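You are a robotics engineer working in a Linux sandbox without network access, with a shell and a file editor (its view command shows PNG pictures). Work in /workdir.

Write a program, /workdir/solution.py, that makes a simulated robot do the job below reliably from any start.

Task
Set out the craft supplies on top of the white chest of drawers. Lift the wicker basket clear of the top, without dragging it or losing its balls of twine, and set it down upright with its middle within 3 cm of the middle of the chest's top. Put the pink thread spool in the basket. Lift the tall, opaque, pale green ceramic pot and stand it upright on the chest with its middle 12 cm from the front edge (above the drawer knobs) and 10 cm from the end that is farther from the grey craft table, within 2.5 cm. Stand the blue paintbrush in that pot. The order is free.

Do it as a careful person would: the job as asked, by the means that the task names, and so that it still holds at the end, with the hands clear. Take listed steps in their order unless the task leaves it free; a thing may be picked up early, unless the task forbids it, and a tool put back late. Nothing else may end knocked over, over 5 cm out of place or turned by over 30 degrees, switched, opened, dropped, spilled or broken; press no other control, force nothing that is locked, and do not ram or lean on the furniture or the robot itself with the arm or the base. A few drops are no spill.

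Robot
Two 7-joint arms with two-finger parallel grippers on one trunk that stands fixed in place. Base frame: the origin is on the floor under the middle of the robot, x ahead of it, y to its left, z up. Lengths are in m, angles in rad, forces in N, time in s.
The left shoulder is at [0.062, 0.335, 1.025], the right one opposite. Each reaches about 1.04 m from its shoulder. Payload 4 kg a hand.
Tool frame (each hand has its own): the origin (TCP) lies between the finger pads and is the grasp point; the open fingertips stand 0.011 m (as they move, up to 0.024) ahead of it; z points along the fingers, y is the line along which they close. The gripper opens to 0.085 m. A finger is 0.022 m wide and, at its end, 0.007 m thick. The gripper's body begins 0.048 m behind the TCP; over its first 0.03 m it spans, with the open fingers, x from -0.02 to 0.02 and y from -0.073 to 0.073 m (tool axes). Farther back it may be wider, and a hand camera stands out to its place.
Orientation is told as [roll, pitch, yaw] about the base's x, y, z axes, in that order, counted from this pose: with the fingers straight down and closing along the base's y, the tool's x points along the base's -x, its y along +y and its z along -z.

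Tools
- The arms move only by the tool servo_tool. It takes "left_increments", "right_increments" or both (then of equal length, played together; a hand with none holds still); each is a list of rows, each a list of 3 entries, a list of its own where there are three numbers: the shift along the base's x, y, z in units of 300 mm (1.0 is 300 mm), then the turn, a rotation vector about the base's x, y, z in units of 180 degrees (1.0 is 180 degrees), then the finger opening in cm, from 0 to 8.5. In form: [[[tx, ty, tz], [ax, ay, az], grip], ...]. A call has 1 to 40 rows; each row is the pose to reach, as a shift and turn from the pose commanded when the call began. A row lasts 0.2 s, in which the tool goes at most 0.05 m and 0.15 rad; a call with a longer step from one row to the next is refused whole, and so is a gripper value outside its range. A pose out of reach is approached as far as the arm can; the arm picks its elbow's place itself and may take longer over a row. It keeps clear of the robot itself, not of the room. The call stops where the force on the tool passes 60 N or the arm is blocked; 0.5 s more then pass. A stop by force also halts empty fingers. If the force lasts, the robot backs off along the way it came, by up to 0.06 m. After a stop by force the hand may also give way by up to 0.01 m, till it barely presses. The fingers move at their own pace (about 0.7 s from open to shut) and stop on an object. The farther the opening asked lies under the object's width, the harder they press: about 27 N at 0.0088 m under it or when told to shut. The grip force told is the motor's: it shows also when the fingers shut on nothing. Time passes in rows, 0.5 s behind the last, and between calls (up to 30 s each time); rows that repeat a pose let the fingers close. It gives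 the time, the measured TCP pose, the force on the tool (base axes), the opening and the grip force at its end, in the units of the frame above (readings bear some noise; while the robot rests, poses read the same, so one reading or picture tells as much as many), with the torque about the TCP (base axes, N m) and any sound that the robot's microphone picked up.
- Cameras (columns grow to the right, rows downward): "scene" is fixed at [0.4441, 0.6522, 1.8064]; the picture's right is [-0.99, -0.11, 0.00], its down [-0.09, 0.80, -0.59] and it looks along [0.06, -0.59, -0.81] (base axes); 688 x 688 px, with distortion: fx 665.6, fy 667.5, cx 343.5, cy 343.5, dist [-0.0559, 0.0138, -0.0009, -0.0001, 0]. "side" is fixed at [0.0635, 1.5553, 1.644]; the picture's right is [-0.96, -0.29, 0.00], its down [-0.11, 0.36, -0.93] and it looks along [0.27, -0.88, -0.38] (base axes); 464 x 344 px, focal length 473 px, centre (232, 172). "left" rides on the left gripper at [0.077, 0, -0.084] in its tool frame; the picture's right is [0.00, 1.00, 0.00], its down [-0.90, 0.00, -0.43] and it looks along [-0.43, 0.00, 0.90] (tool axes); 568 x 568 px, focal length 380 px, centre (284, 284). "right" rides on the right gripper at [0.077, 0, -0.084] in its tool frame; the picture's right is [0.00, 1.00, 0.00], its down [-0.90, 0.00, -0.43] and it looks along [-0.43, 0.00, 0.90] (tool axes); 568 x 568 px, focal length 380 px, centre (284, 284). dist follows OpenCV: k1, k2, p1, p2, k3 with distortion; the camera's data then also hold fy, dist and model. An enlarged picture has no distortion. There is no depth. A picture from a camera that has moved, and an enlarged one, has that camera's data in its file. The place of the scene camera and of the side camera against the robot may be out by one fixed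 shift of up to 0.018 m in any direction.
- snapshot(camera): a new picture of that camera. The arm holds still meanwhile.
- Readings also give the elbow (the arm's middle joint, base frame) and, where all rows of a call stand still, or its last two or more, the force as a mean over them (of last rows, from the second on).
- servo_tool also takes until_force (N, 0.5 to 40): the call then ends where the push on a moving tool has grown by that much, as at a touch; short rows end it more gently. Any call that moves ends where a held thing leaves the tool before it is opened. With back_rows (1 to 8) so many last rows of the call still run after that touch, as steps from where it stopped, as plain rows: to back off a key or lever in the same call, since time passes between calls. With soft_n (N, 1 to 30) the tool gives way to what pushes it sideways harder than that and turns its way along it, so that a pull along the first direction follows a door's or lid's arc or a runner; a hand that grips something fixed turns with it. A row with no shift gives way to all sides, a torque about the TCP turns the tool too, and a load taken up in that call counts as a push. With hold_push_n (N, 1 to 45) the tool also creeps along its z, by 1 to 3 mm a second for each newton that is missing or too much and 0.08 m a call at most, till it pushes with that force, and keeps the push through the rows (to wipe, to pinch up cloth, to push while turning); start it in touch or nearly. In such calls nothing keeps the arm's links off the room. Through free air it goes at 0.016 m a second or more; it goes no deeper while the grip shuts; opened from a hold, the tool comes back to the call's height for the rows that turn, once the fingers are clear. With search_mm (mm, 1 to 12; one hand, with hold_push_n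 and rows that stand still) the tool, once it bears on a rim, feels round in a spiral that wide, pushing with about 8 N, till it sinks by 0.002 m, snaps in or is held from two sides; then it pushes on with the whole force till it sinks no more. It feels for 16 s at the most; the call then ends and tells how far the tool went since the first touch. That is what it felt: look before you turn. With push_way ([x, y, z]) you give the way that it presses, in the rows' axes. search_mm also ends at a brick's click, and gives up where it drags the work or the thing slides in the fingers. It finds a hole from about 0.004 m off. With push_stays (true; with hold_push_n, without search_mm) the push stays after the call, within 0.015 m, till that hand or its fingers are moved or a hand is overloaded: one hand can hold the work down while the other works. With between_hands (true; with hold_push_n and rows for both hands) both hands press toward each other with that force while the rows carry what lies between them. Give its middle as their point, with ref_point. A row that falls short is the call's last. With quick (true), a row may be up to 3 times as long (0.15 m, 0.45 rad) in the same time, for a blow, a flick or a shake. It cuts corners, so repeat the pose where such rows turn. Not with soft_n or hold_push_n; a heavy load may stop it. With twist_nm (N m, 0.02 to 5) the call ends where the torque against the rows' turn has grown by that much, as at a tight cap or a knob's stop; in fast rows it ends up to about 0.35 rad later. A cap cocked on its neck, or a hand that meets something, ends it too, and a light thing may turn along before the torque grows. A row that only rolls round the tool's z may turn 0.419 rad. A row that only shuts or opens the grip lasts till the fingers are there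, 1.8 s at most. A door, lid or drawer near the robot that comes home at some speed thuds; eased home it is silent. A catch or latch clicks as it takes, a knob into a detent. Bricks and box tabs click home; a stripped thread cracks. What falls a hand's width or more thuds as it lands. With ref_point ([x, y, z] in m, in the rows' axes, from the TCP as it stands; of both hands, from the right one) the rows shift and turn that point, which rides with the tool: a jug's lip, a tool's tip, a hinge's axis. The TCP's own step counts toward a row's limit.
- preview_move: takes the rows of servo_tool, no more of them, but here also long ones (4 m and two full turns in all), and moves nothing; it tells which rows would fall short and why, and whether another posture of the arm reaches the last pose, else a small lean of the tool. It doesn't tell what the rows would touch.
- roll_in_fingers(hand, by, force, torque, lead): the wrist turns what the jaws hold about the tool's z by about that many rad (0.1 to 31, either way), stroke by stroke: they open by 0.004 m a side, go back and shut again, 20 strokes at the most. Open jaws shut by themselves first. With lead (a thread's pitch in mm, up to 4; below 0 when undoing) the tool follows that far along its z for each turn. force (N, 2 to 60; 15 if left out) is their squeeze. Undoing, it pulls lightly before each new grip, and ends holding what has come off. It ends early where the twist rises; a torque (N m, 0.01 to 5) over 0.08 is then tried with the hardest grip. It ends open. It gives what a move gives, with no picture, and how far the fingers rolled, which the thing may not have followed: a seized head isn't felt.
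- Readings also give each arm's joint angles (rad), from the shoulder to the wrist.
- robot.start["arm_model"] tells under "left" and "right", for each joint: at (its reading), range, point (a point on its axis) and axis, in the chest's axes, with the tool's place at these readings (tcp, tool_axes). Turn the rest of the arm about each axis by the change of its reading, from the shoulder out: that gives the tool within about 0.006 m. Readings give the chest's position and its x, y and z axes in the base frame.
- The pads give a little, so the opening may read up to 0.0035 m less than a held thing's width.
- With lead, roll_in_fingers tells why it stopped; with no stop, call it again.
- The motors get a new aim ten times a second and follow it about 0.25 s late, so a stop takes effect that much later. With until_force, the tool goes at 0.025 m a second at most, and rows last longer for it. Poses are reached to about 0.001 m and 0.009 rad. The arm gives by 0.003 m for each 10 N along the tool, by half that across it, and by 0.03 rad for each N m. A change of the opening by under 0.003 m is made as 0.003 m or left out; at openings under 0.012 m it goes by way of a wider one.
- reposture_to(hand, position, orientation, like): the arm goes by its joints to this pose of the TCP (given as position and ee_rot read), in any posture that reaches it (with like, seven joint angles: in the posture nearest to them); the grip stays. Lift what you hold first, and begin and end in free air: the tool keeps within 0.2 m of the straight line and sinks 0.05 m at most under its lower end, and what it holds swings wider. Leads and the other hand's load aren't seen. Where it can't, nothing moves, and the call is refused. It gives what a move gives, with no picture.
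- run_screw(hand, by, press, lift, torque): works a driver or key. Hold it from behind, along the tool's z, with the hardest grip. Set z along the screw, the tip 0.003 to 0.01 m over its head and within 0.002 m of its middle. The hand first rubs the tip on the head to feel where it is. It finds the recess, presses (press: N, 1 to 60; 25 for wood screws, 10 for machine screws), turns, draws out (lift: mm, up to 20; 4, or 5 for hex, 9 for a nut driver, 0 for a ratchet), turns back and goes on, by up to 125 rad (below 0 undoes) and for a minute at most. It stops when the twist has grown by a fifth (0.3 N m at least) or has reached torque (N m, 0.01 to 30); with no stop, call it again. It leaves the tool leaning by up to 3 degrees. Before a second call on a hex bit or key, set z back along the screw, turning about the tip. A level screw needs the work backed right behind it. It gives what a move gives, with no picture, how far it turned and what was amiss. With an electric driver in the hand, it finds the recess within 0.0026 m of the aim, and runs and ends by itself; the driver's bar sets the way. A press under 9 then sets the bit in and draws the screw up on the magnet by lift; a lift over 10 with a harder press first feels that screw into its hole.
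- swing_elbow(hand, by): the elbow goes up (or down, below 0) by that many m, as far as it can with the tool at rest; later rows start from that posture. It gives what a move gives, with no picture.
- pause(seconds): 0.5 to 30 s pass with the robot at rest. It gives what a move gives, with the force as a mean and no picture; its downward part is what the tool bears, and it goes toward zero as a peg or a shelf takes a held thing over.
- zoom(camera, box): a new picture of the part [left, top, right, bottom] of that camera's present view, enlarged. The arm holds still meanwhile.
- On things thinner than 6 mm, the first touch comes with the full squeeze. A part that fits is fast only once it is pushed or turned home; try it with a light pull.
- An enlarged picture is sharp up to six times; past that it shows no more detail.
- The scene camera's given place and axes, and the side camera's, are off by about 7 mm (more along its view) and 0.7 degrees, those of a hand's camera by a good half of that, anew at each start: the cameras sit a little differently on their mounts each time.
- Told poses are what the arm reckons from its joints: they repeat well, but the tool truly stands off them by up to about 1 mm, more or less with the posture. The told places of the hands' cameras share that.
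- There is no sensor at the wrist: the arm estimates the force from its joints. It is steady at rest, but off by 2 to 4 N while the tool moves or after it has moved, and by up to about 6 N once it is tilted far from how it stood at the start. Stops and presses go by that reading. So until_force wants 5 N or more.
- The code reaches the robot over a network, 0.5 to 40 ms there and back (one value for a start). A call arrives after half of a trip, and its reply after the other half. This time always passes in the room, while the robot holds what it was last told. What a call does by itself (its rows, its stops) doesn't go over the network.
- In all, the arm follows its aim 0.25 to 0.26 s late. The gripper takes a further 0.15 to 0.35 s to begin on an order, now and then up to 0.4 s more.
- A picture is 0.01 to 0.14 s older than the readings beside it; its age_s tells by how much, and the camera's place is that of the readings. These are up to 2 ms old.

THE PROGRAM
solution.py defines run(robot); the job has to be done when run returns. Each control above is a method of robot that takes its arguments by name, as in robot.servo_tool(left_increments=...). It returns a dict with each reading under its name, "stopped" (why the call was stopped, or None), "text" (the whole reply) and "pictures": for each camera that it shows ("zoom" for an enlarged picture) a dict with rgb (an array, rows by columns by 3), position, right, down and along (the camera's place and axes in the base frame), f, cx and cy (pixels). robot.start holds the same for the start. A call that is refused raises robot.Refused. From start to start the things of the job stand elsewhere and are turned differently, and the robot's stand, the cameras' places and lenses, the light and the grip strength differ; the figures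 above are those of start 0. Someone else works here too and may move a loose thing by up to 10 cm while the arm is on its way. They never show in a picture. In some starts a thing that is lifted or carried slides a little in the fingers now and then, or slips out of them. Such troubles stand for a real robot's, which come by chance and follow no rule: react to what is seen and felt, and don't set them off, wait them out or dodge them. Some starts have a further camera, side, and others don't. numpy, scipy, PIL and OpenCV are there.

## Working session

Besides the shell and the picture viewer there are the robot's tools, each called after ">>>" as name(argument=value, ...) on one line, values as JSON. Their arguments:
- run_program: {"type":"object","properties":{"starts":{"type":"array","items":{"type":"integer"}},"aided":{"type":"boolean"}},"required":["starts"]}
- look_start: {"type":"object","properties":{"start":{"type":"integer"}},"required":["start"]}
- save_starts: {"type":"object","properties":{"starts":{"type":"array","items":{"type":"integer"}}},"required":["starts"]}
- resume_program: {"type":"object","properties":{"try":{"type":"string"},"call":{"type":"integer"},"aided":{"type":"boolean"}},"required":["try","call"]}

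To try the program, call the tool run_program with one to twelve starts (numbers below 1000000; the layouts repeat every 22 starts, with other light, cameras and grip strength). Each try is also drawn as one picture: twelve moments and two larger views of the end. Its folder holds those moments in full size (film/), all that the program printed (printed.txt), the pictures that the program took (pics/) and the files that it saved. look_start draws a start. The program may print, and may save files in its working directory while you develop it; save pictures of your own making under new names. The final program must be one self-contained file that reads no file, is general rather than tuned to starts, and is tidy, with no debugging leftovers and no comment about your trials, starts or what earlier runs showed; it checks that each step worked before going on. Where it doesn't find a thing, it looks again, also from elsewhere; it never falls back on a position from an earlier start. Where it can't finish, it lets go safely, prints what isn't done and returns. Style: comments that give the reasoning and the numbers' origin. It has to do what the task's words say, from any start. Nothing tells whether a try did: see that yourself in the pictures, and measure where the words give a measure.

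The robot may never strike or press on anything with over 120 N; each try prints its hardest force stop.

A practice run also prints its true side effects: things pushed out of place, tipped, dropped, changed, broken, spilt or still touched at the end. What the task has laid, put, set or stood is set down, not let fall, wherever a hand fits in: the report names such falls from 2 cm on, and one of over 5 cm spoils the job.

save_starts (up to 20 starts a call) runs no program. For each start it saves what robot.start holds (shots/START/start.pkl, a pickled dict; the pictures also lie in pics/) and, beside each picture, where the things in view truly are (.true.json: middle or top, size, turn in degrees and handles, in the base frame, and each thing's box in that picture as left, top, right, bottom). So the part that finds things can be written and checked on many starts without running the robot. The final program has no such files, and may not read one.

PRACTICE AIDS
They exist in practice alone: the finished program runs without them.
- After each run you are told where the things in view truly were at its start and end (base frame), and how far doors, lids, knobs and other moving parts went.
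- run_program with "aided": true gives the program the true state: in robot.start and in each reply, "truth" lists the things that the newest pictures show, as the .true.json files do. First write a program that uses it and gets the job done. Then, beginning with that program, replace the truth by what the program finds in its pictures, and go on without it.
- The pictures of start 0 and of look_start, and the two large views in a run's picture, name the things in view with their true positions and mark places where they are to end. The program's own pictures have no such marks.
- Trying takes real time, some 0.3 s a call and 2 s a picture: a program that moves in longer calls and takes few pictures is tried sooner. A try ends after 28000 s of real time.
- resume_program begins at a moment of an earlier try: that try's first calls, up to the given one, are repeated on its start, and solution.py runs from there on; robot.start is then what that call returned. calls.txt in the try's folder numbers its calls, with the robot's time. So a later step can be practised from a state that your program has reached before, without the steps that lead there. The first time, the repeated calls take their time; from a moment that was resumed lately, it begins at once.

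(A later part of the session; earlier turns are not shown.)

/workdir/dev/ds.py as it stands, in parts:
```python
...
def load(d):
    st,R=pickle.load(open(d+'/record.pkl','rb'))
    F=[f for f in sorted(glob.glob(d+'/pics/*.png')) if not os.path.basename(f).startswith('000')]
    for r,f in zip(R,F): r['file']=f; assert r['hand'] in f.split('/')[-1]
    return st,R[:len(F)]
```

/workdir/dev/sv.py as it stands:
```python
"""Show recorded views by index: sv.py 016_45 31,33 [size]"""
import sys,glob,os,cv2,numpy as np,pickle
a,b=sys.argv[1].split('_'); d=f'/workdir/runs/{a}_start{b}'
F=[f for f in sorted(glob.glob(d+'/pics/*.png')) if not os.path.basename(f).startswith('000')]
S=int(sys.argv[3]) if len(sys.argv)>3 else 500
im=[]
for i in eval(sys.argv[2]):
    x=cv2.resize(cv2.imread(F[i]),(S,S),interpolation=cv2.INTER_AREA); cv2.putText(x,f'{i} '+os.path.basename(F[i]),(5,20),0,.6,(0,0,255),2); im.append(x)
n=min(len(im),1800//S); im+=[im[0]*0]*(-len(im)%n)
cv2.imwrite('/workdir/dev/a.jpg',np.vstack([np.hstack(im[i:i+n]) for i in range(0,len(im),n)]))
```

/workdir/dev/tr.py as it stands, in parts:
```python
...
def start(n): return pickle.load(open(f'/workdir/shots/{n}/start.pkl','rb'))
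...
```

>>> run_program(starts=[33,56,61,64,67,45])

```text
start 33: the program ran to its end; ended at 269 s after 144 calls; force stops 0; side effects: none; picture: runs/020_start33/film.png
truly, at the start (base frame, m): wicker basket middle [0.79, 0.265, 0.925], turned -90.0 degrees; chest of drawers top top [0.71, 0.0, 0.86], turned -90.0 degrees; thread spool middle [0.497, 0.234, 0.881], turned -176.0 degrees; brush pot middle [0.585, 0.336, 0.915], turned 133.0 degrees; art brush middle [0.575, -0.128, 0.865], turned -46.0 degrees
truly, at the end (base frame, m): wicker basket middle [0.71, -0.001, 0.925], turned -90.0 degrees; chest of drawers top top [0.71, 0.0, 0.86], turned -90.0 degrees; thread spool middle [0.762, 0.111, 0.889], turned -129.0 degrees; brush pot middle [0.604, -0.301, 0.915], turned 75.0 degrees; art brush middle [0.616, -0.321, 0.963], turned -60.0 degrees
truly, parts that move: top chest drawer slides from 0 (shut) to 343 (open) mm: 0 at the start, 0 to 0 on the way, 0 at the end; second chest drawer slides from 0 (shut) to 343 (open) mm: 0 at the start, 0 to 0 on the way, 0 at the end; wide daylight lamp switch turns from -14 (shut) to 14 (open) degrees: 14 at the start, 14 to 14 on the way, 14 at the end
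Setback: the pot has slid down in the fingers.

start 56: the program ran to its end; ended at 257 s after 125 calls; force stops 0; side effects: none; picture: runs/020_start56/film.png
truly, at the start (base frame, m): wicker basket middle [0.79, 0.272, 0.925], turned -90.0 degrees; chest of drawers top top [0.71, 0.0, 0.86], turned -90.0 degrees; thread spool middle [0.519, 0.238, 0.881], turned 98.0 degrees; brush pot middle [0.614, 0.346, 0.915], turned 89.0 degrees; art brush middle [0.573, -0.191, 0.865], turned 162.0 degrees
truly, at the end (base frame, m): wicker basket middle [0.709, -0.004, 0.925], turned -90.0 degrees; chest of drawers top top [0.71, 0.0, 0.86], turned -90.0 degrees; thread spool middle [0.756, 0.114, 0.889], turned 144.0 degrees; brush pot middle [0.604, -0.302, 0.915], turned 44.0 degrees; art brush middle [0.616, -0.322, 0.963], turned -58.0 degrees
truly, parts that move: top chest drawer slides from 0 (shut) to 343 (open) mm: 0 at the start, 0 to 0 on the way, 0 at the end; second chest drawer slides from 0 (shut) to 343 (open) mm: 0 at the start, 0 to 0 on the way, 0 at the end; wide daylight lamp switch turns from -14 (shut) to 14 (open) degrees: 14 at the start, 14 to 14 on the way, 14 at the end

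start 61: the program ran to its end; ended at 246 s after 124 calls; force stops 0; side effects: none; picture: runs/020_start61/film.png
truly, at the start (base frame, m): wicker basket middle [0.79, 0.161, 0.925], turned -90.0 degrees; chest of drawers top top [0.71, 0.0, 0.86], turned -90.0 degrees; thread spool middle [0.499, 0.006, 0.881], turned 114.0 degrees; brush pot middle [0.541, 0.351, 0.915], turned 107.0 degrees; art brush middle [0.53, -0.155, 0.865], turned 59.0 degrees
truly, at the end (base frame, m): wicker basket middle [0.711, -0.003, 0.925], turned -90.0 degrees; chest of drawers top top [0.71, 0.0, 0.86], turned -90.0 degrees; thread spool middle [0.777, 0.116, 0.889], turned 180.0 degrees; brush pot middle [0.606, -0.299, 0.915], turned 77.0 degrees; art brush middle [0.629, -0.3, 0.963], turned -3.0 degrees
truly, parts that move: top chest drawer slides from 0 (shut) to 343 (open) mm: 0 at the start, 0 to 0 on the way, 0 at the end; second chest drawer slides from 0 (shut) to 343 (open) mm: 0 at the start, 0 to 0 on the way, 0 at the end; wide daylight lamp switch turns from -14 (shut) to 14 (open) degrees: 14 at the start, 14 to 14 on the way, 14 at the end

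start 64: the program ran to its end; ended at 238 s after 124 calls; force stops 0; side effects: none; picture: runs/020_start64/film.png
truly, at the start (base frame, m): wicker basket middle [0.84, 0.157, 0.925], turned -90.0 degrees; chest of drawers top top [0.76, 0.0, 0.86], turned -90.0 degrees; thread spool middle [0.601, 0.066, 0.881], turned -164.0 degrees; brush pot middle [0.636, 0.243, 0.915], turned 81.0 degrees; art brush middle [0.573, -0.183, 0.865], turned -96.0 degrees
truly, at the end (base frame, m): wicker basket middle [0.761, -0.004, 0.925], turned -90.0 degrees; chest of drawers top top [0.76, 0.0, 0.86], turned -90.0 degrees; thread spool middle [0.799, 0.114, 0.889], turned -138.0 degrees; brush pot middle [0.656, -0.301, 0.915], turned 36.0 degrees; art brush middle [0.667, -0.321, 0.964], turned -59.0 degrees
truly, parts that move: top chest drawer slides from 0 (shut) to 343 (open) mm: 0 at the start, 0 to 0 on the way, 0 at the end; second chest drawer slides from 0 (shut) to 343 (open) mm: 0 at the start, 0 to 0 on the way, 0 at the end; wide daylight lamp switch turns from -14 (shut) to 14 (open) degrees: 14 at the start, 14 to 14 on the way, 14 at the end

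start 67: the program ran to its end; ended at 411 s after 203 calls; force stops 0; side effects: none; picture: runs/020_start67/film.png
truly, at the start (base frame, m): wicker basket middle [0.84, 0.265, 0.925], turned -90.0 degrees; chest of drawers top top [0.76, 0.0, 0.86], turned -90.0 degrees; thread spool middle [0.571, 0.131, 0.881], turned -180.0 degrees; brush pot middle [0.613, 0.299, 0.915], turned 92.0 degrees; art brush middle [0.599, -0.295, 0.865], turned -89.0 degrees
truly, at the end (base frame, m): wicker basket middle [0.761, -0.002, 0.925], turned -90.0 degrees; chest of drawers top top [0.76, 0.0, 0.86], turned -90.0 degrees; thread spool middle [0.726, 0.008, 0.889], turned 146.0 degrees; brush pot middle [0.656, -0.3, 0.915], turned 47.0 degrees; art brush middle [0.669, -0.32, 0.963], turned -63.0 degrees
truly, parts that move: top chest drawer slides from 0 (shut) to 343 (open) mm: 0 at the start, 0 to 0 on the way, 0 at the end; second chest drawer slides from 0 (shut) to 343 (open) mm: 0 at the start, 0 to 0 on the way, 0 at the end; wide daylight lamp switch turns from -14 (shut) to 14 (open) degrees: 14 at the start, 14 to 14 on the way, 14 at the end
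Setback: the spool has been moved.
Setback: the pot has slid down in the fingers.
Setback: the right hand has no hold on the brush.

start 45: the program ran to its end; ended at 339 s after 171 calls; force stops 0; side effects: none; picture: runs/020_start45/film.png
truly, at the start (base frame, m): wicker basket middle [0.84, 0.265, 0.925], turned -90.0 degrees; chest of drawers top top [0.76, 0.0, 0.86], turned -90.0 degrees; thread spool middle [0.571, 0.131, 0.881], turned -180.0 degrees; brush pot middle [0.613, 0.299, 0.915], turned 92.0 degrees; art brush middle [0.599, -0.295, 0.865], turned -89.0 degrees
truly, at the end (base frame, m): wicker basket middle [0.76, -0.003, 0.925], turned -90.0 degrees; chest of drawers top top [0.76, 0.0, 0.86], turned -90.0 degrees; thread spool middle [0.724, 0.013, 0.889], turned 135.0 degrees; brush pot middle [0.656, -0.3, 0.915], turned 22.0 degrees; art brush middle [0.66, -0.323, 0.963], turned -86.0 degrees
truly, parts that move: top chest drawer slides from 0 (shut) to 343 (open) mm: 0 at the start, 0 to 0 on the way, 0 at the end; second chest drawer slides from 0 (shut) to 343 (open) mm: 0 at the start, 0 to 0 on the way, 0 at the end; wide daylight lamp switch turns from -14 (shut) to 14 (open) degrees: 14 at the start, 14 to 14 on the way, 14 at the end
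Setback: the pot has slid down in the fingers.
```

```bash
cd /workdir; for s in 33 56 61 64 67 45; do echo "== $s"; grep -v "see#" runs/020_start$s/log.txt | awk '/grasp pot/{p=1} /grasp brush.*pot_b/{p=0} p' | cut -c1-150 | awk '/sink/{printf "%s ", $2; next} {print ""; printf "%s ", $0}'; echo; done;  grep -v "see#" runs/020_start67/log.txt | tail -22 | cut -c1-170
```

```text
== 33

[69.1] grasp pot left [  0. -40.   0.] 0.085 goal_berths 
[89.9] grip pot [(0.0732, array([0.5854, 0.3355, 0.9448]))] 
[91.0] berth pot [-0.1053 -0.2997  0.0848] [-27.9956 -27.9956 -45.    ] 24 top 0.113 0.020 -2.4 27.5 
[92.7] SETBACK the pot has slid down in the fingers None 
[93.9] feel left 0.1124 stopped in row 3 (left hand): the force on the tool changed by as much 
[104.5] grasp pot left [  0. -40.   0.] 0.085 goal_berths 
[128.5] grip pot [(0.074, array([0.5856, 0.2202, 0.9443]))] 
[129.6] berth pot [-0.1055 -0.2995  0.0843] [-28.1979 -28.1979 -45.    ] 20 top 0.112 0.020 -0.2 -2.1 1.4 -0.2 0.6 
[137.6] berth pot [-0.1055 -0.2995  0.0843] [-28.1979 -28.1979 -45.    ] 3 top 0.113 0.020 2.7 
[143.9] set down early by 0.0021 [([-1.8, 0.4, -0.4], 0.0735)] 
== 56

[81.4] grasp pot left [  0. -40.   0.] 0.085 goal_berths 
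[103.3] grip pot [(0.0741, array([0.6152, 0.3461, 0.9446]))] 
[104.4] berth pot [-0.105  -0.3     0.0846] [-28.36 -28.36 -45.  ] 24 top 0.113 0.020 -2.4 -1.3 -1.3 -0.5 -2.1 -1.6 
[113.3] berth pot [-0.105  -0.3     0.0846] [-28.36 -28.36 -45.  ] 3 top 0.113 0.020 0.6 
[120.6] set down early by 0.0003 [([-1.7, 0.2, 0.2], 0.0741)] 
== 61

[75.4] grasp pot left [-10.3528 -38.637  -15.    ] 0.085 goal_berths 
[100.1] grip pot [(0.0736, array([0.542 , 0.3509, 0.9446]))] 
[101.4] berth pot [-0.105  -0.3     0.0846] [-28.4412 -28.4412 -45.    ] 24 top 0.113 0.020 -3.3 -0.8 1.3 -0.8 -0.5 -0.3 
[111.4] berth pot [-0.105  -0.3     0.0846] [-28.4412 -28.4412 -45.    ] 3 top 0.113 0.020 -2.4 
[117.5] set down early by 0.0 [([1.2, -0.4, 2.3], 0.0736)] 
== 64

[72.4] grasp pot left [  0. -40.   0.] 0.085 goal_berths 
[95.3] grip pot [(0.0727, array([0.6365, 0.2424, 0.9443]))] 
[96.4] berth pot [-0.105  -0.3     0.0843] [-28.1575 -28.1575 -45.    ] 21 top 0.112 0.020 -0.4 -0.6 -0.1 -0.6 -1.0 -0.9 
[104.9] berth pot [-0.105  -0.3     0.0843] [-28.1575 -28.1575 -45.    ] 3 top 0.113 0.020 -4.1 
[111.6] set down early by 0.0 [([0.2, -1.7, 0.5], 0.0727)] 
== 67

[156.2] grasp pot left [  0. -40.   0.] 0.085 goal_berths 
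[178.6] grip pot [(0.0739, array([0.6139, 0.2991, 0.9436]))] 
[180.6] berth pot [-0.1046 -0.3004  0.0836] [-28.4815 -28.4815 -45.    ] 23 top 0.112 0.020 27.6 
[180.6] SETBACK the pot has slid down in the fingers None 
[181.9] feel left 0.1119 stopped in row 3 (left hand): the force on the tool changed by as much 
[192.7] grasp pot left [  0. -40.   0.] 0.085 goal_berths 
[214.6] grip pot [(0.0739, array([0.6142, 0.2996, 0.9437]))] 
[215.9] berth pot [-0.1051 -0.2999  0.0837] [-28.1983 -28.1983 -45.    ] 23 top 0.112 0.020 -2.9 -3.6 -2.0 -3.9 -0.7 -0.5 
[224.6] berth pot [-0.1051 -0.2999  0.0837] [-28.1983 -28.1983 -45.    ] 3 top 0.112 0.020 -0.5 
[231.7] set down early by -0.0002 [([-1.8, 0.3, -2.8], 0.0739)] 
== 45

[125.1] grasp pot left [  0. -40.   0.] 0.085 goal_berths 
[147.6] grip pot [(0.0741, array([0.6138, 0.299 , 0.9448]))] 
[148.8] berth pot [-0.1047 -0.3003  0.0848] [-28.2789 -28.2789 -45.    ] 23 top 0.113 0.020 -1.5 28.7 
[151.1] SETBACK the pot has slid down in the fingers None 
[152.3] feel left 0.1136 stopped in row 2 (left hand): the force on the tool changed by as much 
[162.8] grasp pot left [  0. -40.   0.] 0.085 goal_berths 
[186.6] grip pot [(0.0741, array([0.6132, 0.1863, 0.9448]))] 
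[187.7] berth pot [-0.1051 -0.2999  0.0848] [-28.3601 -28.3601 -45.    ] 19 top 0.113 0.020 -2.6 -1.1 -0.9 -2.2 -1.5 
[195.0] berth pot [-0.1051 -0.2999  0.0848] [-28.3601 -28.3601 -45.    ] 3 top 0.113 0.020 -1.3 
[201.4] set down early by -0.0001 [([-0.9, 2.9, -2.4], 0.0741)] 
   sink#52 -2.0
   sink#53 -3.9
   sink#54 -0.7
   sink#55 -0.5
[224.6] berth pot [-0.1051 -0.2999  0.0837] [-28.1983 -28.1983 -45.    ] 3 top 0.112 0.020
   sink#58 -0.5
[231.7] set down early by -0.0002 [([-1.8, 0.3, -2.8], 0.0739)]
[242.1] grasp brush right [ -7.5397 -12.9674 149.8248] 0.024 pot_berths
[265.1] feel left 0.0051 stopped in row 12 (right hand): the force on the tool changed by as mu
[268.3] grip brush [(0.0093, array([ 0.6469, -0.1057,  0.887 ]))]
[269.6] berth brush [-0.1118 -0.3076  0.1477] [-54.2602 -29.1448 -69.0462] 52 top 0.283 0.017
[270.9] SETBACK the right hand has no hold on the brush stopped in row 1 (right hand): the held thing left the tool; the commanded pose 
[285.5] grasp brush right [ -7.6354 -12.9113 149.4009] 0.024 pot_berths
[308.9] feel left 0.0053 stopped in row 12 (right hand): the force on the tool changed by as mu
[312.2] grip brush [(0.0093, array([ 0.6469, -0.1044,  0.8873]))]
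[313.5] berth brush [-0.1122 -0.3074  0.1481] [-54.2602 -29.1448 -69.0462] 52 top 0.283 0.017
   held [-0.0215  0.      0.0288] [ 0.9659  0.     -0.259 ] -> [-0.0187 -0.0001  0.0264] [ 0.948   0.0031 -0.3183] foot shift [ 4.7446 -0.453   4.2202]
[330.5] berth brush [-0.0985 -0.3067  0.1459] [-49.6384 -26.8699 -60.9608] 6 top 0.283 0.016
[342.2] set down early by -0.0028 [([1.0, -0.9, 1.1], 0.0093)]
[358.0] basket [ -5.6978 -50.0958   3.3653] 0.045
[386.4] grip basket [(0.0081, array([0.8413, 0.4412, 0.9783])), (0.0081, array([0.8389, 0.0916, 0.9775]))]
[395.1] set down early by 0.0041 [([1.0, 2.1, -2.2], 0.0081), ([0.5, -1.3, 0.9], 0.0081)]
```

>>> run_program(starts=[68,69,70,71,72,73,74,75,76,77,78,79])

```text
start 68: the program ran to its end; ended at 283 s after 135 calls; force stops 0; side effects: none; picture: runs/021_start68/film.png
truly, at the start (base frame, m): wicker basket middle [0.79, 0.261, 0.925], turned -90.0 degrees; chest of drawers top top [0.71, 0.0, 0.86], turned -90.0 degrees; thread spool middle [0.536, 0.156, 0.881], turned 57.0 degrees; brush pot middle [0.566, 0.264, 0.915], turned -176.0 degrees; art brush middle [0.56, -0.176, 0.865], turned 177.0 degrees
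truly, at the end (base frame, m): wicker basket middle [0.711, -0.003, 0.925], turned -90.0 degrees; chest of drawers top top [0.71, 0.0, 0.86], turned -90.0 degrees; thread spool middle [0.765, 0.113, 0.889], turned 116.0 degrees; brush pot middle [0.609, -0.302, 0.915], turned 140.0 degrees; art brush middle [0.619, -0.323, 0.963], turned -61.0 degrees
truly, parts that move: top chest drawer slides from 0 (shut) to 343 (open) mm: 0 at the start, 0 to 0 on the way, 0 at the end; second chest drawer slides from 0 (shut) to 343 (open) mm: 0 at the start, 0 to 0 on the way, 0 at the end; wide daylight lamp switch turns from -14 (shut) to 14 (open) degrees: 14 at the start, 14 to 14 on the way, 14 at the end
Setback: the pot has been moved.

start 69: the program ran to its end; ended at 247 s after 125 calls; force stops 0; side effects: none; picture: runs/021_start69/film.png
truly, at the start (base frame, m): wicker basket middle [0.79, 0.234, 0.925], turned -90.0 degrees; chest of drawers top top [0.71, 0.0, 0.86], turned -90.0 degrees; thread spool middle [0.561, 0.235, 0.881], turned 63.0 degrees; brush pot middle [0.551, 0.345, 0.915], turned -173.0 degrees; art brush middle [0.561, -0.146, 0.865], turned -31.0 degrees
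truly, at the end (base frame, m): wicker basket middle [0.711, 0.001, 0.925], turned -90.0 degrees; chest of drawers top top [0.71, 0.0, 0.86], turned -90.0 degrees; thread spool middle [0.776, 0.122, 0.889], turned 108.0 degrees; brush pot middle [0.607, -0.299, 0.915], turned 160.0 degrees; art brush middle [0.627, -0.309, 0.964], turned -29.0 degrees
truly, parts that move: top chest drawer slides from 0 (shut) to 343 (open) mm: 0 at the start, 0 to 0 on the way, 0 at the end; second chest drawer slides from 0 (shut) to 343 (open) mm: 0 at the start, 0 to 0 on the way, 0 at the end; wide daylight lamp switch turns from -14 (shut) to 14 (open) degrees: 14 at the start, 14 to 14 on the way, 14 at the end

start 70: the program ran to its end; ended at 243 s after 124 calls; force stops 0; side effects: none; picture: runs/021_start70/film.png
truly, at the start (base frame, m): wicker basket middle [0.84, 0.242, 0.925], turned -90.0 degrees; chest of drawers top top [0.76, 0.0, 0.86], turned -90.0 degrees; thread spool middle [0.588, 0.217, 0.881], turned -68.0 degrees; brush pot middle [0.59, 0.329, 0.915], turned -125.0 degrees; art brush middle [0.648, -0.113, 0.865], turned -146.0 degrees
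truly, at the end (base frame, m): wicker basket middle [0.76, -0.004, 0.925], turned -90.0 degrees; chest of drawers top top [0.76, 0.0, 0.86], turned -90.0 degrees; thread spool middle [0.725, 0.009, 0.889], turned -111.0 degrees; brush pot middle [0.655, -0.303, 0.915], turned -171.0 degrees; art brush middle [0.667, -0.322, 0.964], turned -59.0 degrees
truly, parts that move: top chest drawer slides from 0 (shut) to 343 (open) mm: 0 at the start, 0 to 0 on the way, 0 at the end; second chest drawer slides from 0 (shut) to 343 (open) mm: 0 at the start, 0 to 0 on the way, 0 at the end; wide daylight lamp switch turns from -14 (shut) to 14 (open) degrees: 14 at the start, 14 to 14 on the way, 14 at the end

start 71: the program ran to its end; ended at 275 s after 142 calls; force stops 0; side effects: none; picture: runs/021_start71/film.png
truly, at the start (base frame, m): wicker basket middle [0.79, 0.251, 0.925], turned -90.0 degrees; chest of drawers top top [0.71, 0.0, 0.86], turned -90.0 degrees; thread spool middle [0.623, 0.24, 0.881], turned 170.0 degrees; brush pot middle [0.547, 0.306, 0.915], turned -3.0 degrees; art brush middle [0.526, -0.091, 0.865], turned 60.0 degrees
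truly, at the end (base frame, m): wicker basket middle [0.711, 0.002, 0.925], turned -90.0 degrees; chest of drawers top top [0.71, 0.0, 0.86], turned -90.0 degrees; thread spool middle [0.673, 0.028, 0.889], turned -144.0 degrees; brush pot middle [0.604, -0.296, 0.915], turned -38.0 degrees; art brush middle [0.627, -0.3, 0.963], turned -2.0 degrees
truly, parts that move: top chest drawer slides from 0 (shut) to 343 (open) mm: 0 at the start, 0 to 0 on the way, 0 at the end; second chest drawer slides from 0 (shut) to 343 (open) mm: 0 at the start, 0 to 0 on the way, 0 at the end; wide daylight lamp switch turns from -14 (shut) to 14 (open) degrees: 14 at the start, 14 to 14 on the way, 14 at the end
Setback: the right hand has no hold on the brush.

start 72: the program ran to its end; ended at 266 s after 144 calls; force stops 0; side effects: none; picture: runs/021_start72/film.png
truly, at the start (base frame, m): wicker basket middle [0.74, 0.172, 0.925], turned -90.0 degrees; chest of drawers top top [0.66, 0.0, 0.86], turned -90.0 degrees; thread spool middle [0.466, 0.059, 0.881], turned 175.0 degrees; brush pot middle [0.564, 0.288, 0.915], turned -1.0 degrees; art brush middle [0.644, -0.146, 0.865], turned -74.0 degrees
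truly, at the end (base frame, m): wicker basket middle [0.659, 0.002, 0.925], turned -90.0 degrees; chest of drawers top top [0.66, 0.0, 0.86], turned -90.0 degrees; thread spool middle [0.711, 0.111, 0.889], turned -142.0 degrees; brush pot middle [0.556, -0.301, 0.915], turned -51.0 degrees; art brush middle [0.569, -0.32, 0.964], turned -60.0 degrees
truly, parts that move: top chest drawer slides from 0 (shut) to 343 (open) mm: 0 at the start, 0 to 0 on the way, 0 at the end; second chest drawer slides from 0 (shut) to 343 (open) mm: 0 at the start, 0 to 0 on the way, 0 at the end; wide daylight lamp switch turns from -14 (shut) to 14 (open) degrees: 14 at the start, 14 to 14 on the way, 14 at the end
Setback: the pot has slid down in the fingers.

start 73: the program ran to its end; ended at 0 s after 0 calls; force stops 0; side effects: none; picture: runs/021_start73/film.png
truly, at the start (base frame, m): wicker basket middle [0.84, 0.16, 0.925], turned -90.0 degrees; chest of drawers top top [0.76, 0.0, 0.86], turned -90.0 degrees; thread spool middle [0.571, 0.005, 0.881], turned 68.0 degrees; brush pot middle [0.591, 0.294, 0.915], turned -19.0 degrees; art brush middle [0.603, -0.209, 0.865], turned 170.0 degrees
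truly, at the end (base frame, m): wicker basket middle [0.84, 0.16, 0.925], turned -90.0 degrees; chest of drawers top top [0.76, 0.0, 0.86], turned -90.0 degrees; thread spool middle [0.571, 0.005, 0.881], turned 68.0 degrees; brush pot middle [0.591, 0.294, 0.915], turned -19.0 degrees; art brush middle [0.603, -0.209, 0.865], turned 170.0 degrees
Setback: no free way for the left hand.
Setback: no free way for the left hand.
Setback: no free way for the left hand.
Setback: no free way for the left hand.
Setback: no free way for the left hand.
Setback: no free way for the left hand.
Setback: no free way for the left hand.
Setback: no free way for the left hand.
Setback: no free way for the left hand.
Setback: no free way for the left hand.
Setback: no free way for the left hand.
Setback: no free way for the left hand.
Setback: no free way for the left hand.
Setback: no free way for the left hand.
Setback: no free way for the left hand.
Setback: no free way for the left hand.
Setback: no free way for the left hand.
Setback: no free way for the left hand.
Setback: no free way for the left hand.
Setback: no free way for the left hand.
Setback: no free way for the left hand.
Setback: no free way for the left hand.
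Setback: no free way for the left hand.
Setback: no free way for the left hand.
Setback: no free way for the left hand.
Setback: no free way for the left hand.
Setback: no free way for the left hand.
Setback: no free way for the left hand.
Setback: no free way for the left hand.
Setback: no free way for the left hand.
Not done: the basket, the pot, the spool, the brush.

start 74: the program ran to its end; ended at 244 s after 124 calls; force stops 0; side effects: none; picture: runs/021_start74/film.png
truly, at the start (base frame, m): wicker basket middle [0.79, 0.171, 0.925], turned -90.0 degrees; chest of drawers top top [0.71, 0.0, 0.86], turned -90.0 degrees; thread spool middle [0.55, 0.082, 0.881], turned 82.0 degrees; brush pot middle [0.566, 0.313, 0.915], turned -127.0 degrees; art brush middle [0.553, -0.205, 0.865], turned -18.0 degrees
truly, at the end (base frame, m): wicker basket middle [0.711, 0.0, 0.925], turned -90.0 degrees; chest of drawers top top [0.71, 0.0, 0.86], turned -90.0 degrees; thread spool middle [0.777, 0.118, 0.889], turned 126.0 degrees; brush pot middle [0.605, -0.3, 0.915], turned -171.0 degrees; art brush middle [0.617, -0.319, 0.964], turned -58.0 degrees
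truly, parts that move: top chest drawer slides from 0 (shut) to 343 (open) mm: 0 at the start, 0 to 0 on the way, 0 at the end; second chest drawer slides from 0 (shut) to 343 (open) mm: 0 at the start, 0 to 0 on the way, 0 at the end; wide daylight lamp switch turns from -14 (shut) to 14 (open) degrees: 14 at the start, 14 to 14 on the way, 14 at the end

start 75: the program ran to its end; ended at 242 s after 124 calls; force stops 0; side effects: none; picture: runs/021_start75/film.png
truly, at the start (base frame, m): wicker basket middle [0.84, 0.263, 0.925], turned -90.0 degrees; chest of drawers top top [0.76, 0.0, 0.86], turned -90.0 degrees; thread spool middle [0.557, 0.206, 0.881], turned 67.0 degrees; brush pot middle [0.591, 0.306, 0.915], turned -167.0 degrees; art brush middle [0.602, 0.03, 0.865], turned -31.0 degrees
truly, at the end (base frame, m): wicker basket middle [0.76, 0.002, 0.925], turned -90.0 degrees; chest of drawers top top [0.76, 0.0, 0.86], turned -90.0 degrees; thread spool middle [0.727, 0.019, 0.889], turned 21.0 degrees; brush pot middle [0.656, -0.297, 0.915], turned 148.0 degrees; art brush middle [0.676, -0.31, 0.963], turned -31.0 degrees
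truly, parts that move: top chest drawer slides from 0 (shut) to 343 (open) mm: 0 at the start, 0 to 0 on the way, 0 at the end; second chest drawer slides from 0 (shut) to 343 (open) mm: 0 at the start, 0 to 0 on the way, 0 at the end; wide daylight lamp switch turns from -14 (shut) to 14 (open) degrees: 14 at the start, 14 to 14 on the way, 14 at the end

start 76: the program ran to its end; ended at 258 s after 129 calls; force stops 0; side effects: none; picture: runs/021_start76/film.png
truly, at the start (base frame, m): wicker basket middle [0.79, 0.24, 0.925], turned -90.0 degrees; chest of drawers top top [0.71, 0.0, 0.86], turned -90.0 degrees; thread spool middle [0.531, 0.0, 0.881], turned -162.0 degrees; brush pot middle [0.595, 0.361, 0.915], turned -180.0 degrees; art brush middle [0.553, -0.172, 0.865], turned 165.0 degrees; ball of twine middle [0.75, 0.18, 0.903], turned -10.0 degrees
truly, at the end (base frame, m): wicker basket middle [0.711, 0.003, 0.925], turned -90.0 degrees; chest of drawers top top [0.71, 0.0, 0.86], turned -90.0 degrees; thread spool middle [0.76, 0.12, 0.889], turned -107.0 degrees; brush pot middle [0.607, -0.3, 0.915], turned 134.0 degrees; art brush middle [0.611, -0.323, 0.964], turned -84.0 degrees
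truly, parts that move: top chest drawer slides from 0 (shut) to 343 (open) mm: 0 at the start, 0 to 0 on the way, 0 at the end; second chest drawer slides from 0 (shut) to 343 (open) mm: 0 at the start, 0 to 0 on the way, 0 at the end; wide daylight lamp switch turns from -14 (shut) to 14 (open) degrees: 14 at the start, 14 to 14 on the way, 14 at the end

start 77: the program ran to its end; ended at 237 s after 124 calls; force stops 0; side effects: none; picture: runs/021_start77/film.png
truly, at the start (base frame, m): wicker basket middle [0.79, 0.265, 0.925], turned -90.0 degrees; chest of drawers top top [0.71, 0.0, 0.86], turned -90.0 degrees; thread spool middle [0.497, 0.234, 0.881], turned -176.0 degrees; brush pot middle [0.585, 0.336, 0.915], turned 133.0 degrees; art brush middle [0.575, -0.128, 0.865], turned -46.0 degrees; ball of twine middle [0.75, 0.205, 0.903], turned -10.0 degrees
truly, at the end (base frame, m): wicker basket middle [0.712, -0.002, 0.925], turned -90.0 degrees; chest of drawers top top [0.71, 0.0, 0.86], turned -90.0 degrees; thread spool middle [0.792, 0.126, 0.882], turned -61.0 degrees; brush pot middle [0.606, -0.3, 0.915], turned 88.0 degrees; art brush middle [0.615, -0.322, 0.963], turned -65.0 degrees
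truly, parts that move: top chest drawer slides from 0 (shut) to 343 (open) mm: 0 at the start, 0 to 0 on the way, 0 at the end; second chest drawer slides from 0 (shut) to 343 (open) mm: 0 at the start, 0 to 0 on the way, 0 at the end; wide daylight lamp switch turns from -14 (shut) to 14 (open) degrees: 14 at the start, 14 to 14 on the way, 14 at the end
Setback: the left hand has no hold on the spool.

start 78: the program ran to its end; ended at 270 s after 137 calls; force stops 0; side effects: none; picture: runs/021_start78/film.png
truly, at the start (base frame, m): wicker basket middle [0.79, 0.272, 0.925], turned -90.0 degrees; chest of drawers top top [0.71, 0.0, 0.86], turned -90.0 degrees; thread spool middle [0.519, 0.238, 0.881], turned 98.0 degrees; brush pot middle [0.614, 0.346, 0.915], turned 90.0 degrees; art brush middle [0.573, -0.191, 0.865], turned 162.0 degrees
truly, at the end (base frame, m): wicker basket middle [0.71, 0.001, 0.925], turned -90.0 degrees; chest of drawers top top [0.71, 0.0, 0.86], turned -90.0 degrees; thread spool middle [0.761, 0.12, 0.889], turned 160.0 degrees; brush pot middle [0.606, -0.298, 0.915], turned 48.0 degrees; art brush middle [0.62, -0.317, 0.963], turned -61.0 degrees
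truly, parts that move: top chest drawer slides from 0 (shut) to 343 (open) mm: 0 at the start, 0 to 0 on the way, 0 at the end; second chest drawer slides from 0 (shut) to 343 (open) mm: 0 at the start, 0 to 0 on the way, 0 at the end; wide daylight lamp switch turns from -14 (shut) to 14 (open) degrees: 14 at the start, 14 to 14 on the way, 14 at the end
Setback: the pot has been moved.

start 79: the program ran to its end; ended at 806 s after 326 calls; force stops 0; side effects: none; picture: runs/021_start79/film.png
truly, at the start (base frame, m): wicker basket middle [0.79, 0.164, 0.925], turned -90.0 degrees; chest of drawers top top [0.71, 0.0, 0.86], turned -90.0 degrees; thread spool middle [0.553, 0.028, 0.881], turned -143.0 degrees; brush pot middle [0.562, 0.358, 0.915], turned 162.0 degrees; art brush middle [0.613, -0.2, 0.865], turned -21.0 degrees; ball of twine middle [0.75, 0.264, 0.903], turned -90.0 degrees
truly, at the end (base frame, m): wicker basket middle [0.677, 0.003, 0.925], turned -89.0 degrees; chest of drawers top top [0.71, 0.0, 0.86], turned -90.0 degrees; thread spool middle [0.547, 0.028, 0.881], turned -143.0 degrees; brush pot middle [0.601, -0.298, 0.915], turned 133.0 degrees; art brush middle [0.613, -0.2, 0.865], turned -21.0 degrees
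truly, parts that move: top chest drawer slides from 0 (shut) to 343 (open) mm: 0 at the start, 0 to 0 on the way, 0 at the end; second chest drawer slides from 0 (shut) to 343 (open) mm: 0 at the start, 0 to 0 on the way, 0 at the end; wide daylight lamp switch turns from -14 (shut) to 14 (open) degrees: 14 at the start, 14 to 14 on the way, 14 at the end
Setback: the spool has been moved.
Setback: the spool has been moved.
Setback: the spool has been moved.
Setback: the spool has been moved.
Setback: the spool has been moved.
Setback: the spool has been moved.
Setback: the brush has been moved.
Setback: the brush has been moved.
Setback: the brush has been moved.
Setback: the brush has been moved.
Setback: the brush has been moved.
Setback: the brush has been moved.
Setback: the brush has been moved.
Setback: the brush has been moved.
Setback: the brush has been moved.
Setback: the brush has been moved.
Setback: the brush has been moved.
Setback: the brush has been moved.
Setback: the spool is not where it was.
Setback: the pot has been moved.
Setback: the pot has been moved.
Setback: the pot has been moved.
Setback: the spool has been moved.
Setback: the spool is not where it was.
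Not done: the spool, the brush.
```

```bash
cd /workdir; head -60 runs/021_start79/log.txt | cut -c1-240; ls runs/021_start73 runs/021_start73/pics
```

```text
chest Thing(centre=array([0.7046, 0.0024, 0.86  ]), axis=array([1.    , 0.0062, 0.    ])) [array([-0.0032,  0.0021,  0.0029,  0.0141, -0.0061, -0.0038]), array([-0.0001,  0.0001, -0.001 ,  0.0031,  0.0022,  0.0009]), array([0., 0., 0., 0., 
   see#2 basket [0.8172 0.1647 0.86  ] [1.   0.01 0.  ] 0.51/1.00 0.10/0.50 2.2s
   see#2 pot [0.5778 0.3606 0.915 ] [0. 0. 1.] 0.46/1.00 0.00/0.00 0.2s
   see#2 spool [0.5698 0.0265 0.8815] [0. 0. 1.] 0.60/1.00 -0.00/1.00 0.2s
   see#2 brush [ 0.6361 -0.2063  0.865 ] [ 0.93 -0.36  0.  ] 0.62/1.00 0.24/1.00 0.9s
[21.1] grasp spool left [  0. -24.   0.] 0.055 basket_berths
   see#5 spool [0.5715 0.0252 0.8815] [0. 0. 1.] 0.09/1.00 0.68/1.00 0.6s
   see#5 basket [0.815  0.1715 0.86  ] [ 1. -0.  0.] -0.01/0.16 0.61/1.00 2.0s
   see#5 pot [0.5802 0.3607 0.915 ] [0. 0. 1.] 0.00/0.00 0.45/1.00 0.1s
   see#5 brush [ 0.6356 -0.2054  0.865 ] [ 0.94 -0.35  0.  ] 0.00/0.00 0.55/1.00 0.8s
   see#7 spool [0.5715 0.0261 0.8815] [0. 0. 1.] 0.12/1.00 0.57/1.00 0.4s
   see#7 basket [0.8149 0.1706 0.86  ] [ 1.   -0.02  0.  ] 0.01/0.14 0.60/1.00 1.8s
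   see#7 pot [0.5805 0.3609 0.915 ] [0. 0. 1.] 0.00/0.00 0.44/1.00 0.2s
   see#7 brush [ 0.6355 -0.2054  0.865 ] [ 0.94 -0.35  0.  ] 0.00/0.00 0.56/1.00 1.1s
   see#9 spool [0.5548 0.0283 0.8815] [0. 0. 1.] 0.53/1.00 0.00/0.21 0.3s
[48.7] SETBACK the spool has been moved None
   see#11 basket [0.8167 0.1648 0.86  ] [ 1. -0.  0.] 0.44/1.00 0.09/0.50 0.62/1.00 3.0s
   see#11 pot [0.5794 0.3608 0.915 ] [0. 0. 1.] 0.47/1.00 0.00/0.00 0.44/1.00 0.1s
   see#11 spool [0.5703 0.0258 0.8815] [0. 0. 1.] 0.59/1.00 -0.02/1.00 0.70/1.00 0.4s
   see#11 brush [ 0.636  -0.2064  0.865 ] [ 0.93 -0.36  0.  ] 0.63/1.00 0.26/1.00 0.53/1.00 1.3s
[59.0] grasp spool left [ -3.6235 -13.523  -15.    ] 0.055 basket_berths
   see#14 spool [0.5721 0.0266 0.8815] [0. 0. 1.] 0.11/1.00 0.57/1.00 0.2s
   see#14 basket [0.8162 0.1719 0.86  ] [1. 0. 0.] -0.00/0.07 0.59/1.00 1.6s
   see#14 pot [0.5805 0.3609 0.915 ] [0. 0. 1.] 0.00/0.00 0.44/1.00 0.1s
   see#14 brush [ 0.6355 -0.2054  0.865 ] [ 0.94 -0.35  0.  ] 0.00/0.00 0.56/1.00 0.7s
   see#16 spool [0.5722 0.0263 0.8815] [0. 0. 1.] 0.09/1.00 0.41/1.00 0.3s
   see#16 basket [0.8164 0.1718 0.86  ] [ 1. -0.  0.] -0.01/0.05 0.59/1.00 1.5s
   see#16 pot [0.5807 0.3607 0.915 ] [0. 0. 1.] 0.00/0.00 0.43/1.00 0.1s
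   see#16 brush [ 0.6356 -0.2054  0.865 ] [ 0.94 -0.35  0.  ] 0.00/0.00 0.56/1.00 0.8s
   see#18 spool [0.554  0.0279 0.8815] [0. 0. 1.] 0.62/1.00 0.01/0.26 0.3s
[84.9] SETBACK the spool has been moved None
   see#20 basket [0.8166 0.1649 0.86  ] [ 1. -0.  0.] 0.51/1.00 0.09/0.50 0.63/1.00 2.3s
   see#20 pot [0.5793 0.361  0.915 ] [0. 0. 1.] 0.48/1.00 0.00/0.00 0.43/1.00 0.2s
   see#20 spool [0.5703 0.0263 0.8815] [0. 0. 1.] 0.59/1.00 -0.01/1.00 0.67/1.00 0.4s
   see#20 brush [ 0.636  -0.2058  0.865 ] [ 0.93 -0.36  0.  ] 0.56/1.00 0.22/1.00 0.54/1.00 1.3s
[94.1] grasp spool left [ -3.6235 -13.523  -15.    ] 0.055 basket_berths
   see#23 spool [0.5719 0.0274 0.8815] [0. 0. 1.] 0.12/1.00 0.55/1.00 0.3s
   see#23 basket [0.8167 0.1716 0.86  ] [ 1. -0.  0.] -0.02/0.10 0.59/1.00 1.8s
   see#23 pot [0.5806 0.3608 0.915 ] [0. 0. 1.] 0.00/0.00 0.44/1.00 0.2s
   see#23 brush [ 0.6357 -0.2054  0.865 ] [ 0.94 -0.35  0.  ] 0.00/0.00 0.56/1.00 0.9s
   see#25 spool [0.5723 0.0281 0.8815] [0. 0. 1.] 0.10/1.00 0.42/1.00 0.3s
   see#25 basket [0.8157 0.1716 0.86  ] [ 1.   -0.01  0.  ] 0.00/0.05 0.60/1.00 1.5s
   see#25 pot [0.5805 0.3606 0.915 ] [0. 0. 1.] 0.00/0.00 0.44/1.00 0.2s
   see#25 brush [ 0.6355 -0.2053  0.865 ] [ 0.94 -0.35  0.  ] 0.00/0.00 0.56/1.00 0.7s
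   see#27 spool [0.5541 0.028  0.8815] [0. 0. 1.] 0.62/1.00 0.01/0.26 0.3s
[120.5] SETBACK the spool has been moved None
   see#29 basket [0.8166 0.1646 0.86  ] [1. 0. 0.] 0.50/1.00 0.09/0.50 0.63/1.00 2.9s
   see#29 pot [0.5796 0.361  0.915 ] [0. 0. 1.] 0.46/1.00 0.00/0.00 0.44/1.00 0.1s
   see#29 spool [0.5705 0.0262 0.8815] [0. 0. 1.] 0.59/1.00 -0.00/1.00 0.67/1.00 0.4s
   see#29 brush [ 0.6362 -0.2061  0.865 ] [ 0.93 -0.36  0.  ] 0.60/1.00 0.24/1.00 0.53/1.00 1.0s
[130.0] grasp spool left [ -3.6235 -13.523  -15.    ] 0.055 basket_berths
   see#32 spool [0.5719 0.0252 0.8815] [0. 0. 1.] 0.05/1.00 0.61/1.00 0.3s
   see#32 basket [0.8158 0.1715 0.86  ] [ 1. -0.  0.] -0.02/0.10 0.61/1.00 1.6s
   see#32 pot [0.5807 0.3606 0.915 ] [0. 0. 1.] 0.00/0.00 0.45/1.00 0.1s
   see#32 brush [ 0.6357 -0.2054  0.865 ] [ 0.94 -0.35  0.  ] 0.00/0.00 0.56/1.00 0.8s
   see#34 spool [0.5718 0.025  0.8815] [0. 0. 1.] 0.09/1.00 0.46/1.00 0.4s
   see#34 basket [0.8166 0.1719 0.86  ] [1. 0. 0.] -0.00/0.05 0.58/1.00 1.6s
   see#34 pot [0.5808 0.361  0.915 ] [0. 0. 1.] 0.00/0.00 0.43/1.00 0.1s
   see#34 brush [ 0.6354 -0.2053  0.865 ] [ 0.94 -0.35  0.  ] 0.00/0.00 0.55/1.00 0.8s
   see#36 spool [0.554  0.0281 0.8815] [0. 0. 1.] 0.62/1.00 0.01/0.26 0.3s
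runs/021_start73:
film
film.png
log.txt
pics
printed.txt
solution.py

runs/021_start73/pics:
000_left.json
000_left.png
000_right.json
000_right.png
000_scene.json
000_scene.png
000_side.json
000_side.png
```

>>> save_starts(starts=[73,79])

```text
shots/73: start.pkl, pics/000_scene.true.json, pics/000_right.true.json, pics/000_left.true.json, pics/000_side.true.json
shots/79: start.pkl, pics/000_scene.true.json, pics/000_right.true.json, pics/000_left.true.json, pics/000_side.true.json
```

```bash
cd /workdir; python3 dev/sv.py 021_79 "0,1,2" 600
```

```text
(no output)
```

View /workdir/dev/a.jpg

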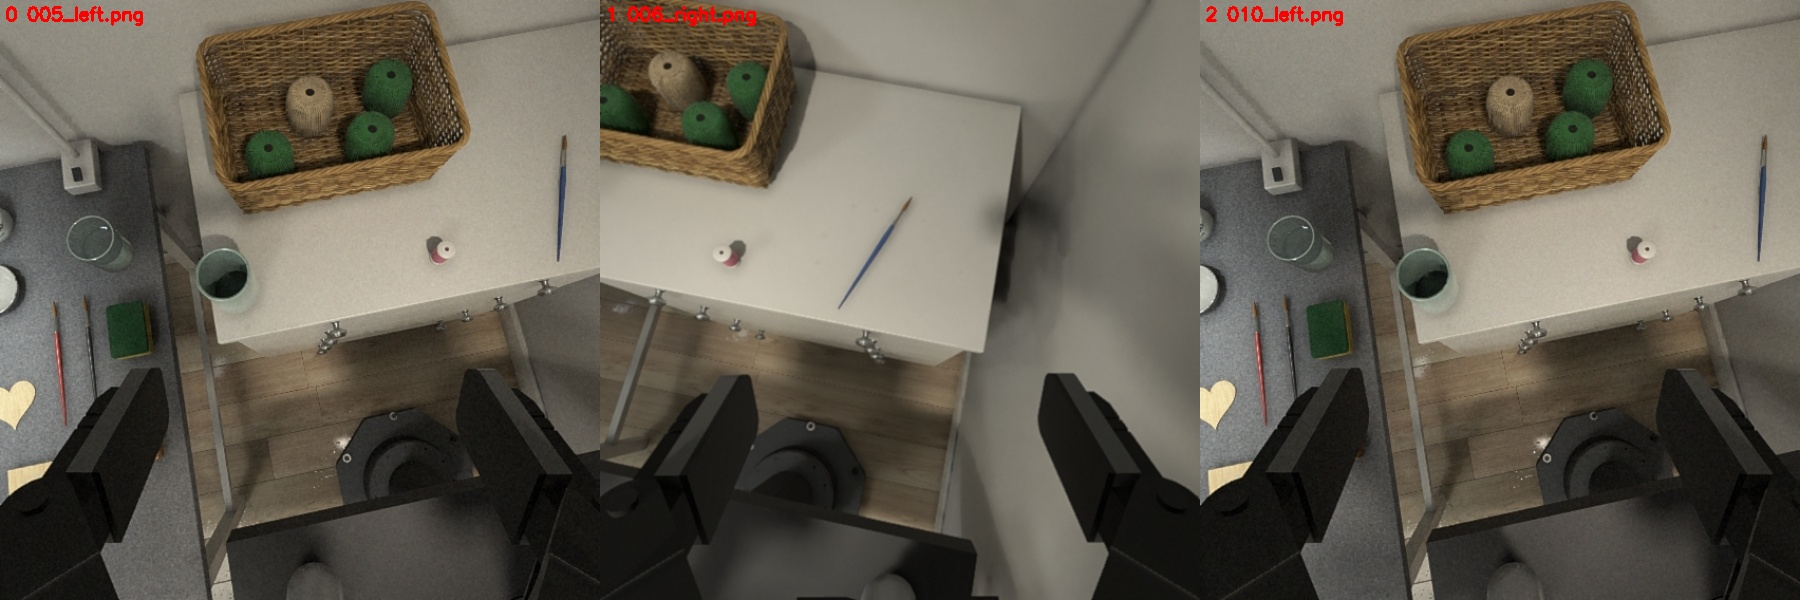

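```bash
cd /workdir; cat dev/ce.py; cat dev/tr.py; cat runs/021_start79/pics/005_left.json; echo; cat runs/021_start79/pics/010_left.json; echo; head -14 runs/021_start79/calls.txt; python3 - <<'E'
import pickle,glob,numpy as np
np.set_printoptions(precision=3,suppress=True,linewidth=200)
for f in ['shots/73/start.pkl','shots/79/start.pkl','shots/0/start.pkl']:
    s=pickle.load(open(f,'rb'))
    print(f,[ (k,s[k]) for k in s if 'position' in k or 'rot' in k or 'joint' in k or 'elbow' in k])
E
```

```text
"""First-survey errors and look-to-look shifts from the logs."""
import sys,re,glob,pickle,numpy as np; sys.path.insert(0,'/workdir/dev')
from tr import truth
np.set_printoptions(precision=1,suppress=True,linewidth=220)
KEY={'basket':'wicker basket','pot':'brush pot','spool':'thread spool','brush':'art brush'}
for d in sorted(glob.glob(f'/workdir/runs/{sys.argv[1]}_start*'),key=lambda d:int(d.split('start')[-1])):
    n=int(d.split('start')[-1]); T=truth(n%22); st,R,c,cams=pickle.load(open(d+'/record2.pkl','rb'))
    s=f"{n} chest {(c[0]-T['chest of drawers top']['top'])[:2]*1e3} {np.degrees(np.arctan2(c[1][1],c[1][0])):.2f}"
    for name,t,idx in next(r['found'] for r in R if r['found']): s+=f" {name} {(t[0]-T[KEY[name]]['centre'])[:2]*1e3}"
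    M=np.array([.004,.004,.006,.005,.005,.005])
    print(s,'|',cams['left'][1]/M,cams['right'][1]/M)
import json,pickle,numpy as np,glob
def truth(n):
    T={}
    for f in glob.glob(f'/workdir/shots/{n}/pics/*.true.json'):
        for t in json.load(open(f))['things']: T[t['name']]=t
    return T
def start(n): return pickle.load(open(f'/workdir/shots/{n}/start.pkl','rb'))
if __name__=='__main__':
  for n in range(40):
    T=truth(n); s=start(n)
    c=T['chest of drawers top']
    o=f"{n:2d} top{c['top']} {c['yaw']}"
    for k in ['wicker basket','thread spool','brush pot','art brush']:
        t=T.get(k)
        o+=f" {k.split()[1][:5]}{t['centre'][:2]} {t['yaw']:.0f}"+(f" tilt{t['tilt']}" if t['tilt'] else '') if t else ' NONE'
    print(o, [k for k in T if k not in ['wicker basket','thread spool','brush pot','art brush','chest of drawers top']], len(s['pictures']))
  print(set((k,tuple(t['size'])) for n in range(40) for k,t in truth(n).items()))
  for n in range(24):
    s=start(n); print(n,s['left_position'],s['right_position'],s['pictures']['scene']['position'],s['pictures']['scene']['along'],s['pictures']['scene']['f'],s['pictures']['scene']['rgb'].shape,s['pictures']['left']['f'],s['pictures']['left']['rgb'].shape,s['chest position'])
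{"position": [0.4091, 0.2798, 1.4915], "right": [-0.1997, -0.9799, -0.0027], "down": [-0.9597, 0.1961, -0.2013], "along": [0.1978, -0.0376, -0.9796], "f": 379.8, "cx": 284.0, "cy": 284.0, "age_s": 0.106}
{"position": [0.4094, 0.2796, 1.4914], "right": [-0.1996, -0.9799, -0.0036], "down": [-0.9599, 0.1962, -0.2004], "along": [0.1971, -0.0366, -0.9797], "f": 379.8, "cx": 284.0, "cy": 284.0, "age_s": 0.1}
1 7.3 s servo_tool
2 14.6 s servo_tool
3 14.6 s snapshot
4 14.7 s snapshot
5 19.8 s reposture_to
6 21.1 s reposture_to
7 21.1 s snapshot
8 21.2 s snapshot
9 24.9 s snapshot
10 35.9 s servo_tool
11 35.9 s snapshot
12 36.0 s snapshot
13 42.2 s servo_tool
14 42.2 s snapshot
shots/73/start.pkl [('left_position', [0.3871, 0.2481, 1.1813]), ('left_ee_rot', [0.0, -0.002, 0.0]), ('left_joint angles', [-0.81, 0.286, -1.436, 1.335, 0.29, 1.758, 2.574]), ('left_elbow', [0.1301, 0.4189, 1.4301]), ('right_position', [0.3549, -0.1247, 1.181]), ('right_ee_rot', [0.0, 0.0, 0.0]), ('right_joint angles', [0.597, 0.115, -0.009, 1.302, 0.002, 1.723, 2.536]), ('right_elbow', [0.103, -0.3072, 1.443]), ('chest position', [-0.0, 0.0, 1.0247])]
shots/79/start.pkl [('left_position', [0.4001, 0.2275, 1.1807]), ('left_ee_rot', [-0.001, 0.002, 0.0]), ('left_joint angles', [-0.363, 0.169, -0.812, 1.295, 0.124, 1.728, 2.721]), ('left_elbow', [0.1201, 0.3609, 1.4399]), ('right_position', [0.3562, -0.1202, 1.1809]), ('right_ee_rot', [0.0, 0.003, -0.002]), ('right_joint angles', [0.6, 0.127, -0.012, 1.29, 0.0, 1.728, 2.527]), ('right_elbow', [0.1068, -0.304, 1.442]), ('chest position', [-0.0001, -0.0, 1.0248])]
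shots/0/start.pkl [('left_position', [0.3404, 0.1606, 1.1809]), ('left_ee_rot', [0.0, 0.0, 0.0]), ('left_joint angles', [0.4, 0.044, -0.148, 1.382, 0.007, 1.716, 2.594]), ('left_elbow', [0.078, 0.328, 1.4449]), ('right_position', [0.3605, -0.106, 1.1813]), ('right_ee_rot', [0.002, 0.0, 0.0]), ('right_joint angles', [0.614, 0.154, -0.028, 1.257, 0.003, 1.73, 2.501]), ('right_elbow', [0.1161, -0.297, 1.4411]), ('chest position', [0.0002, -0.0001, 1.0246])]
```

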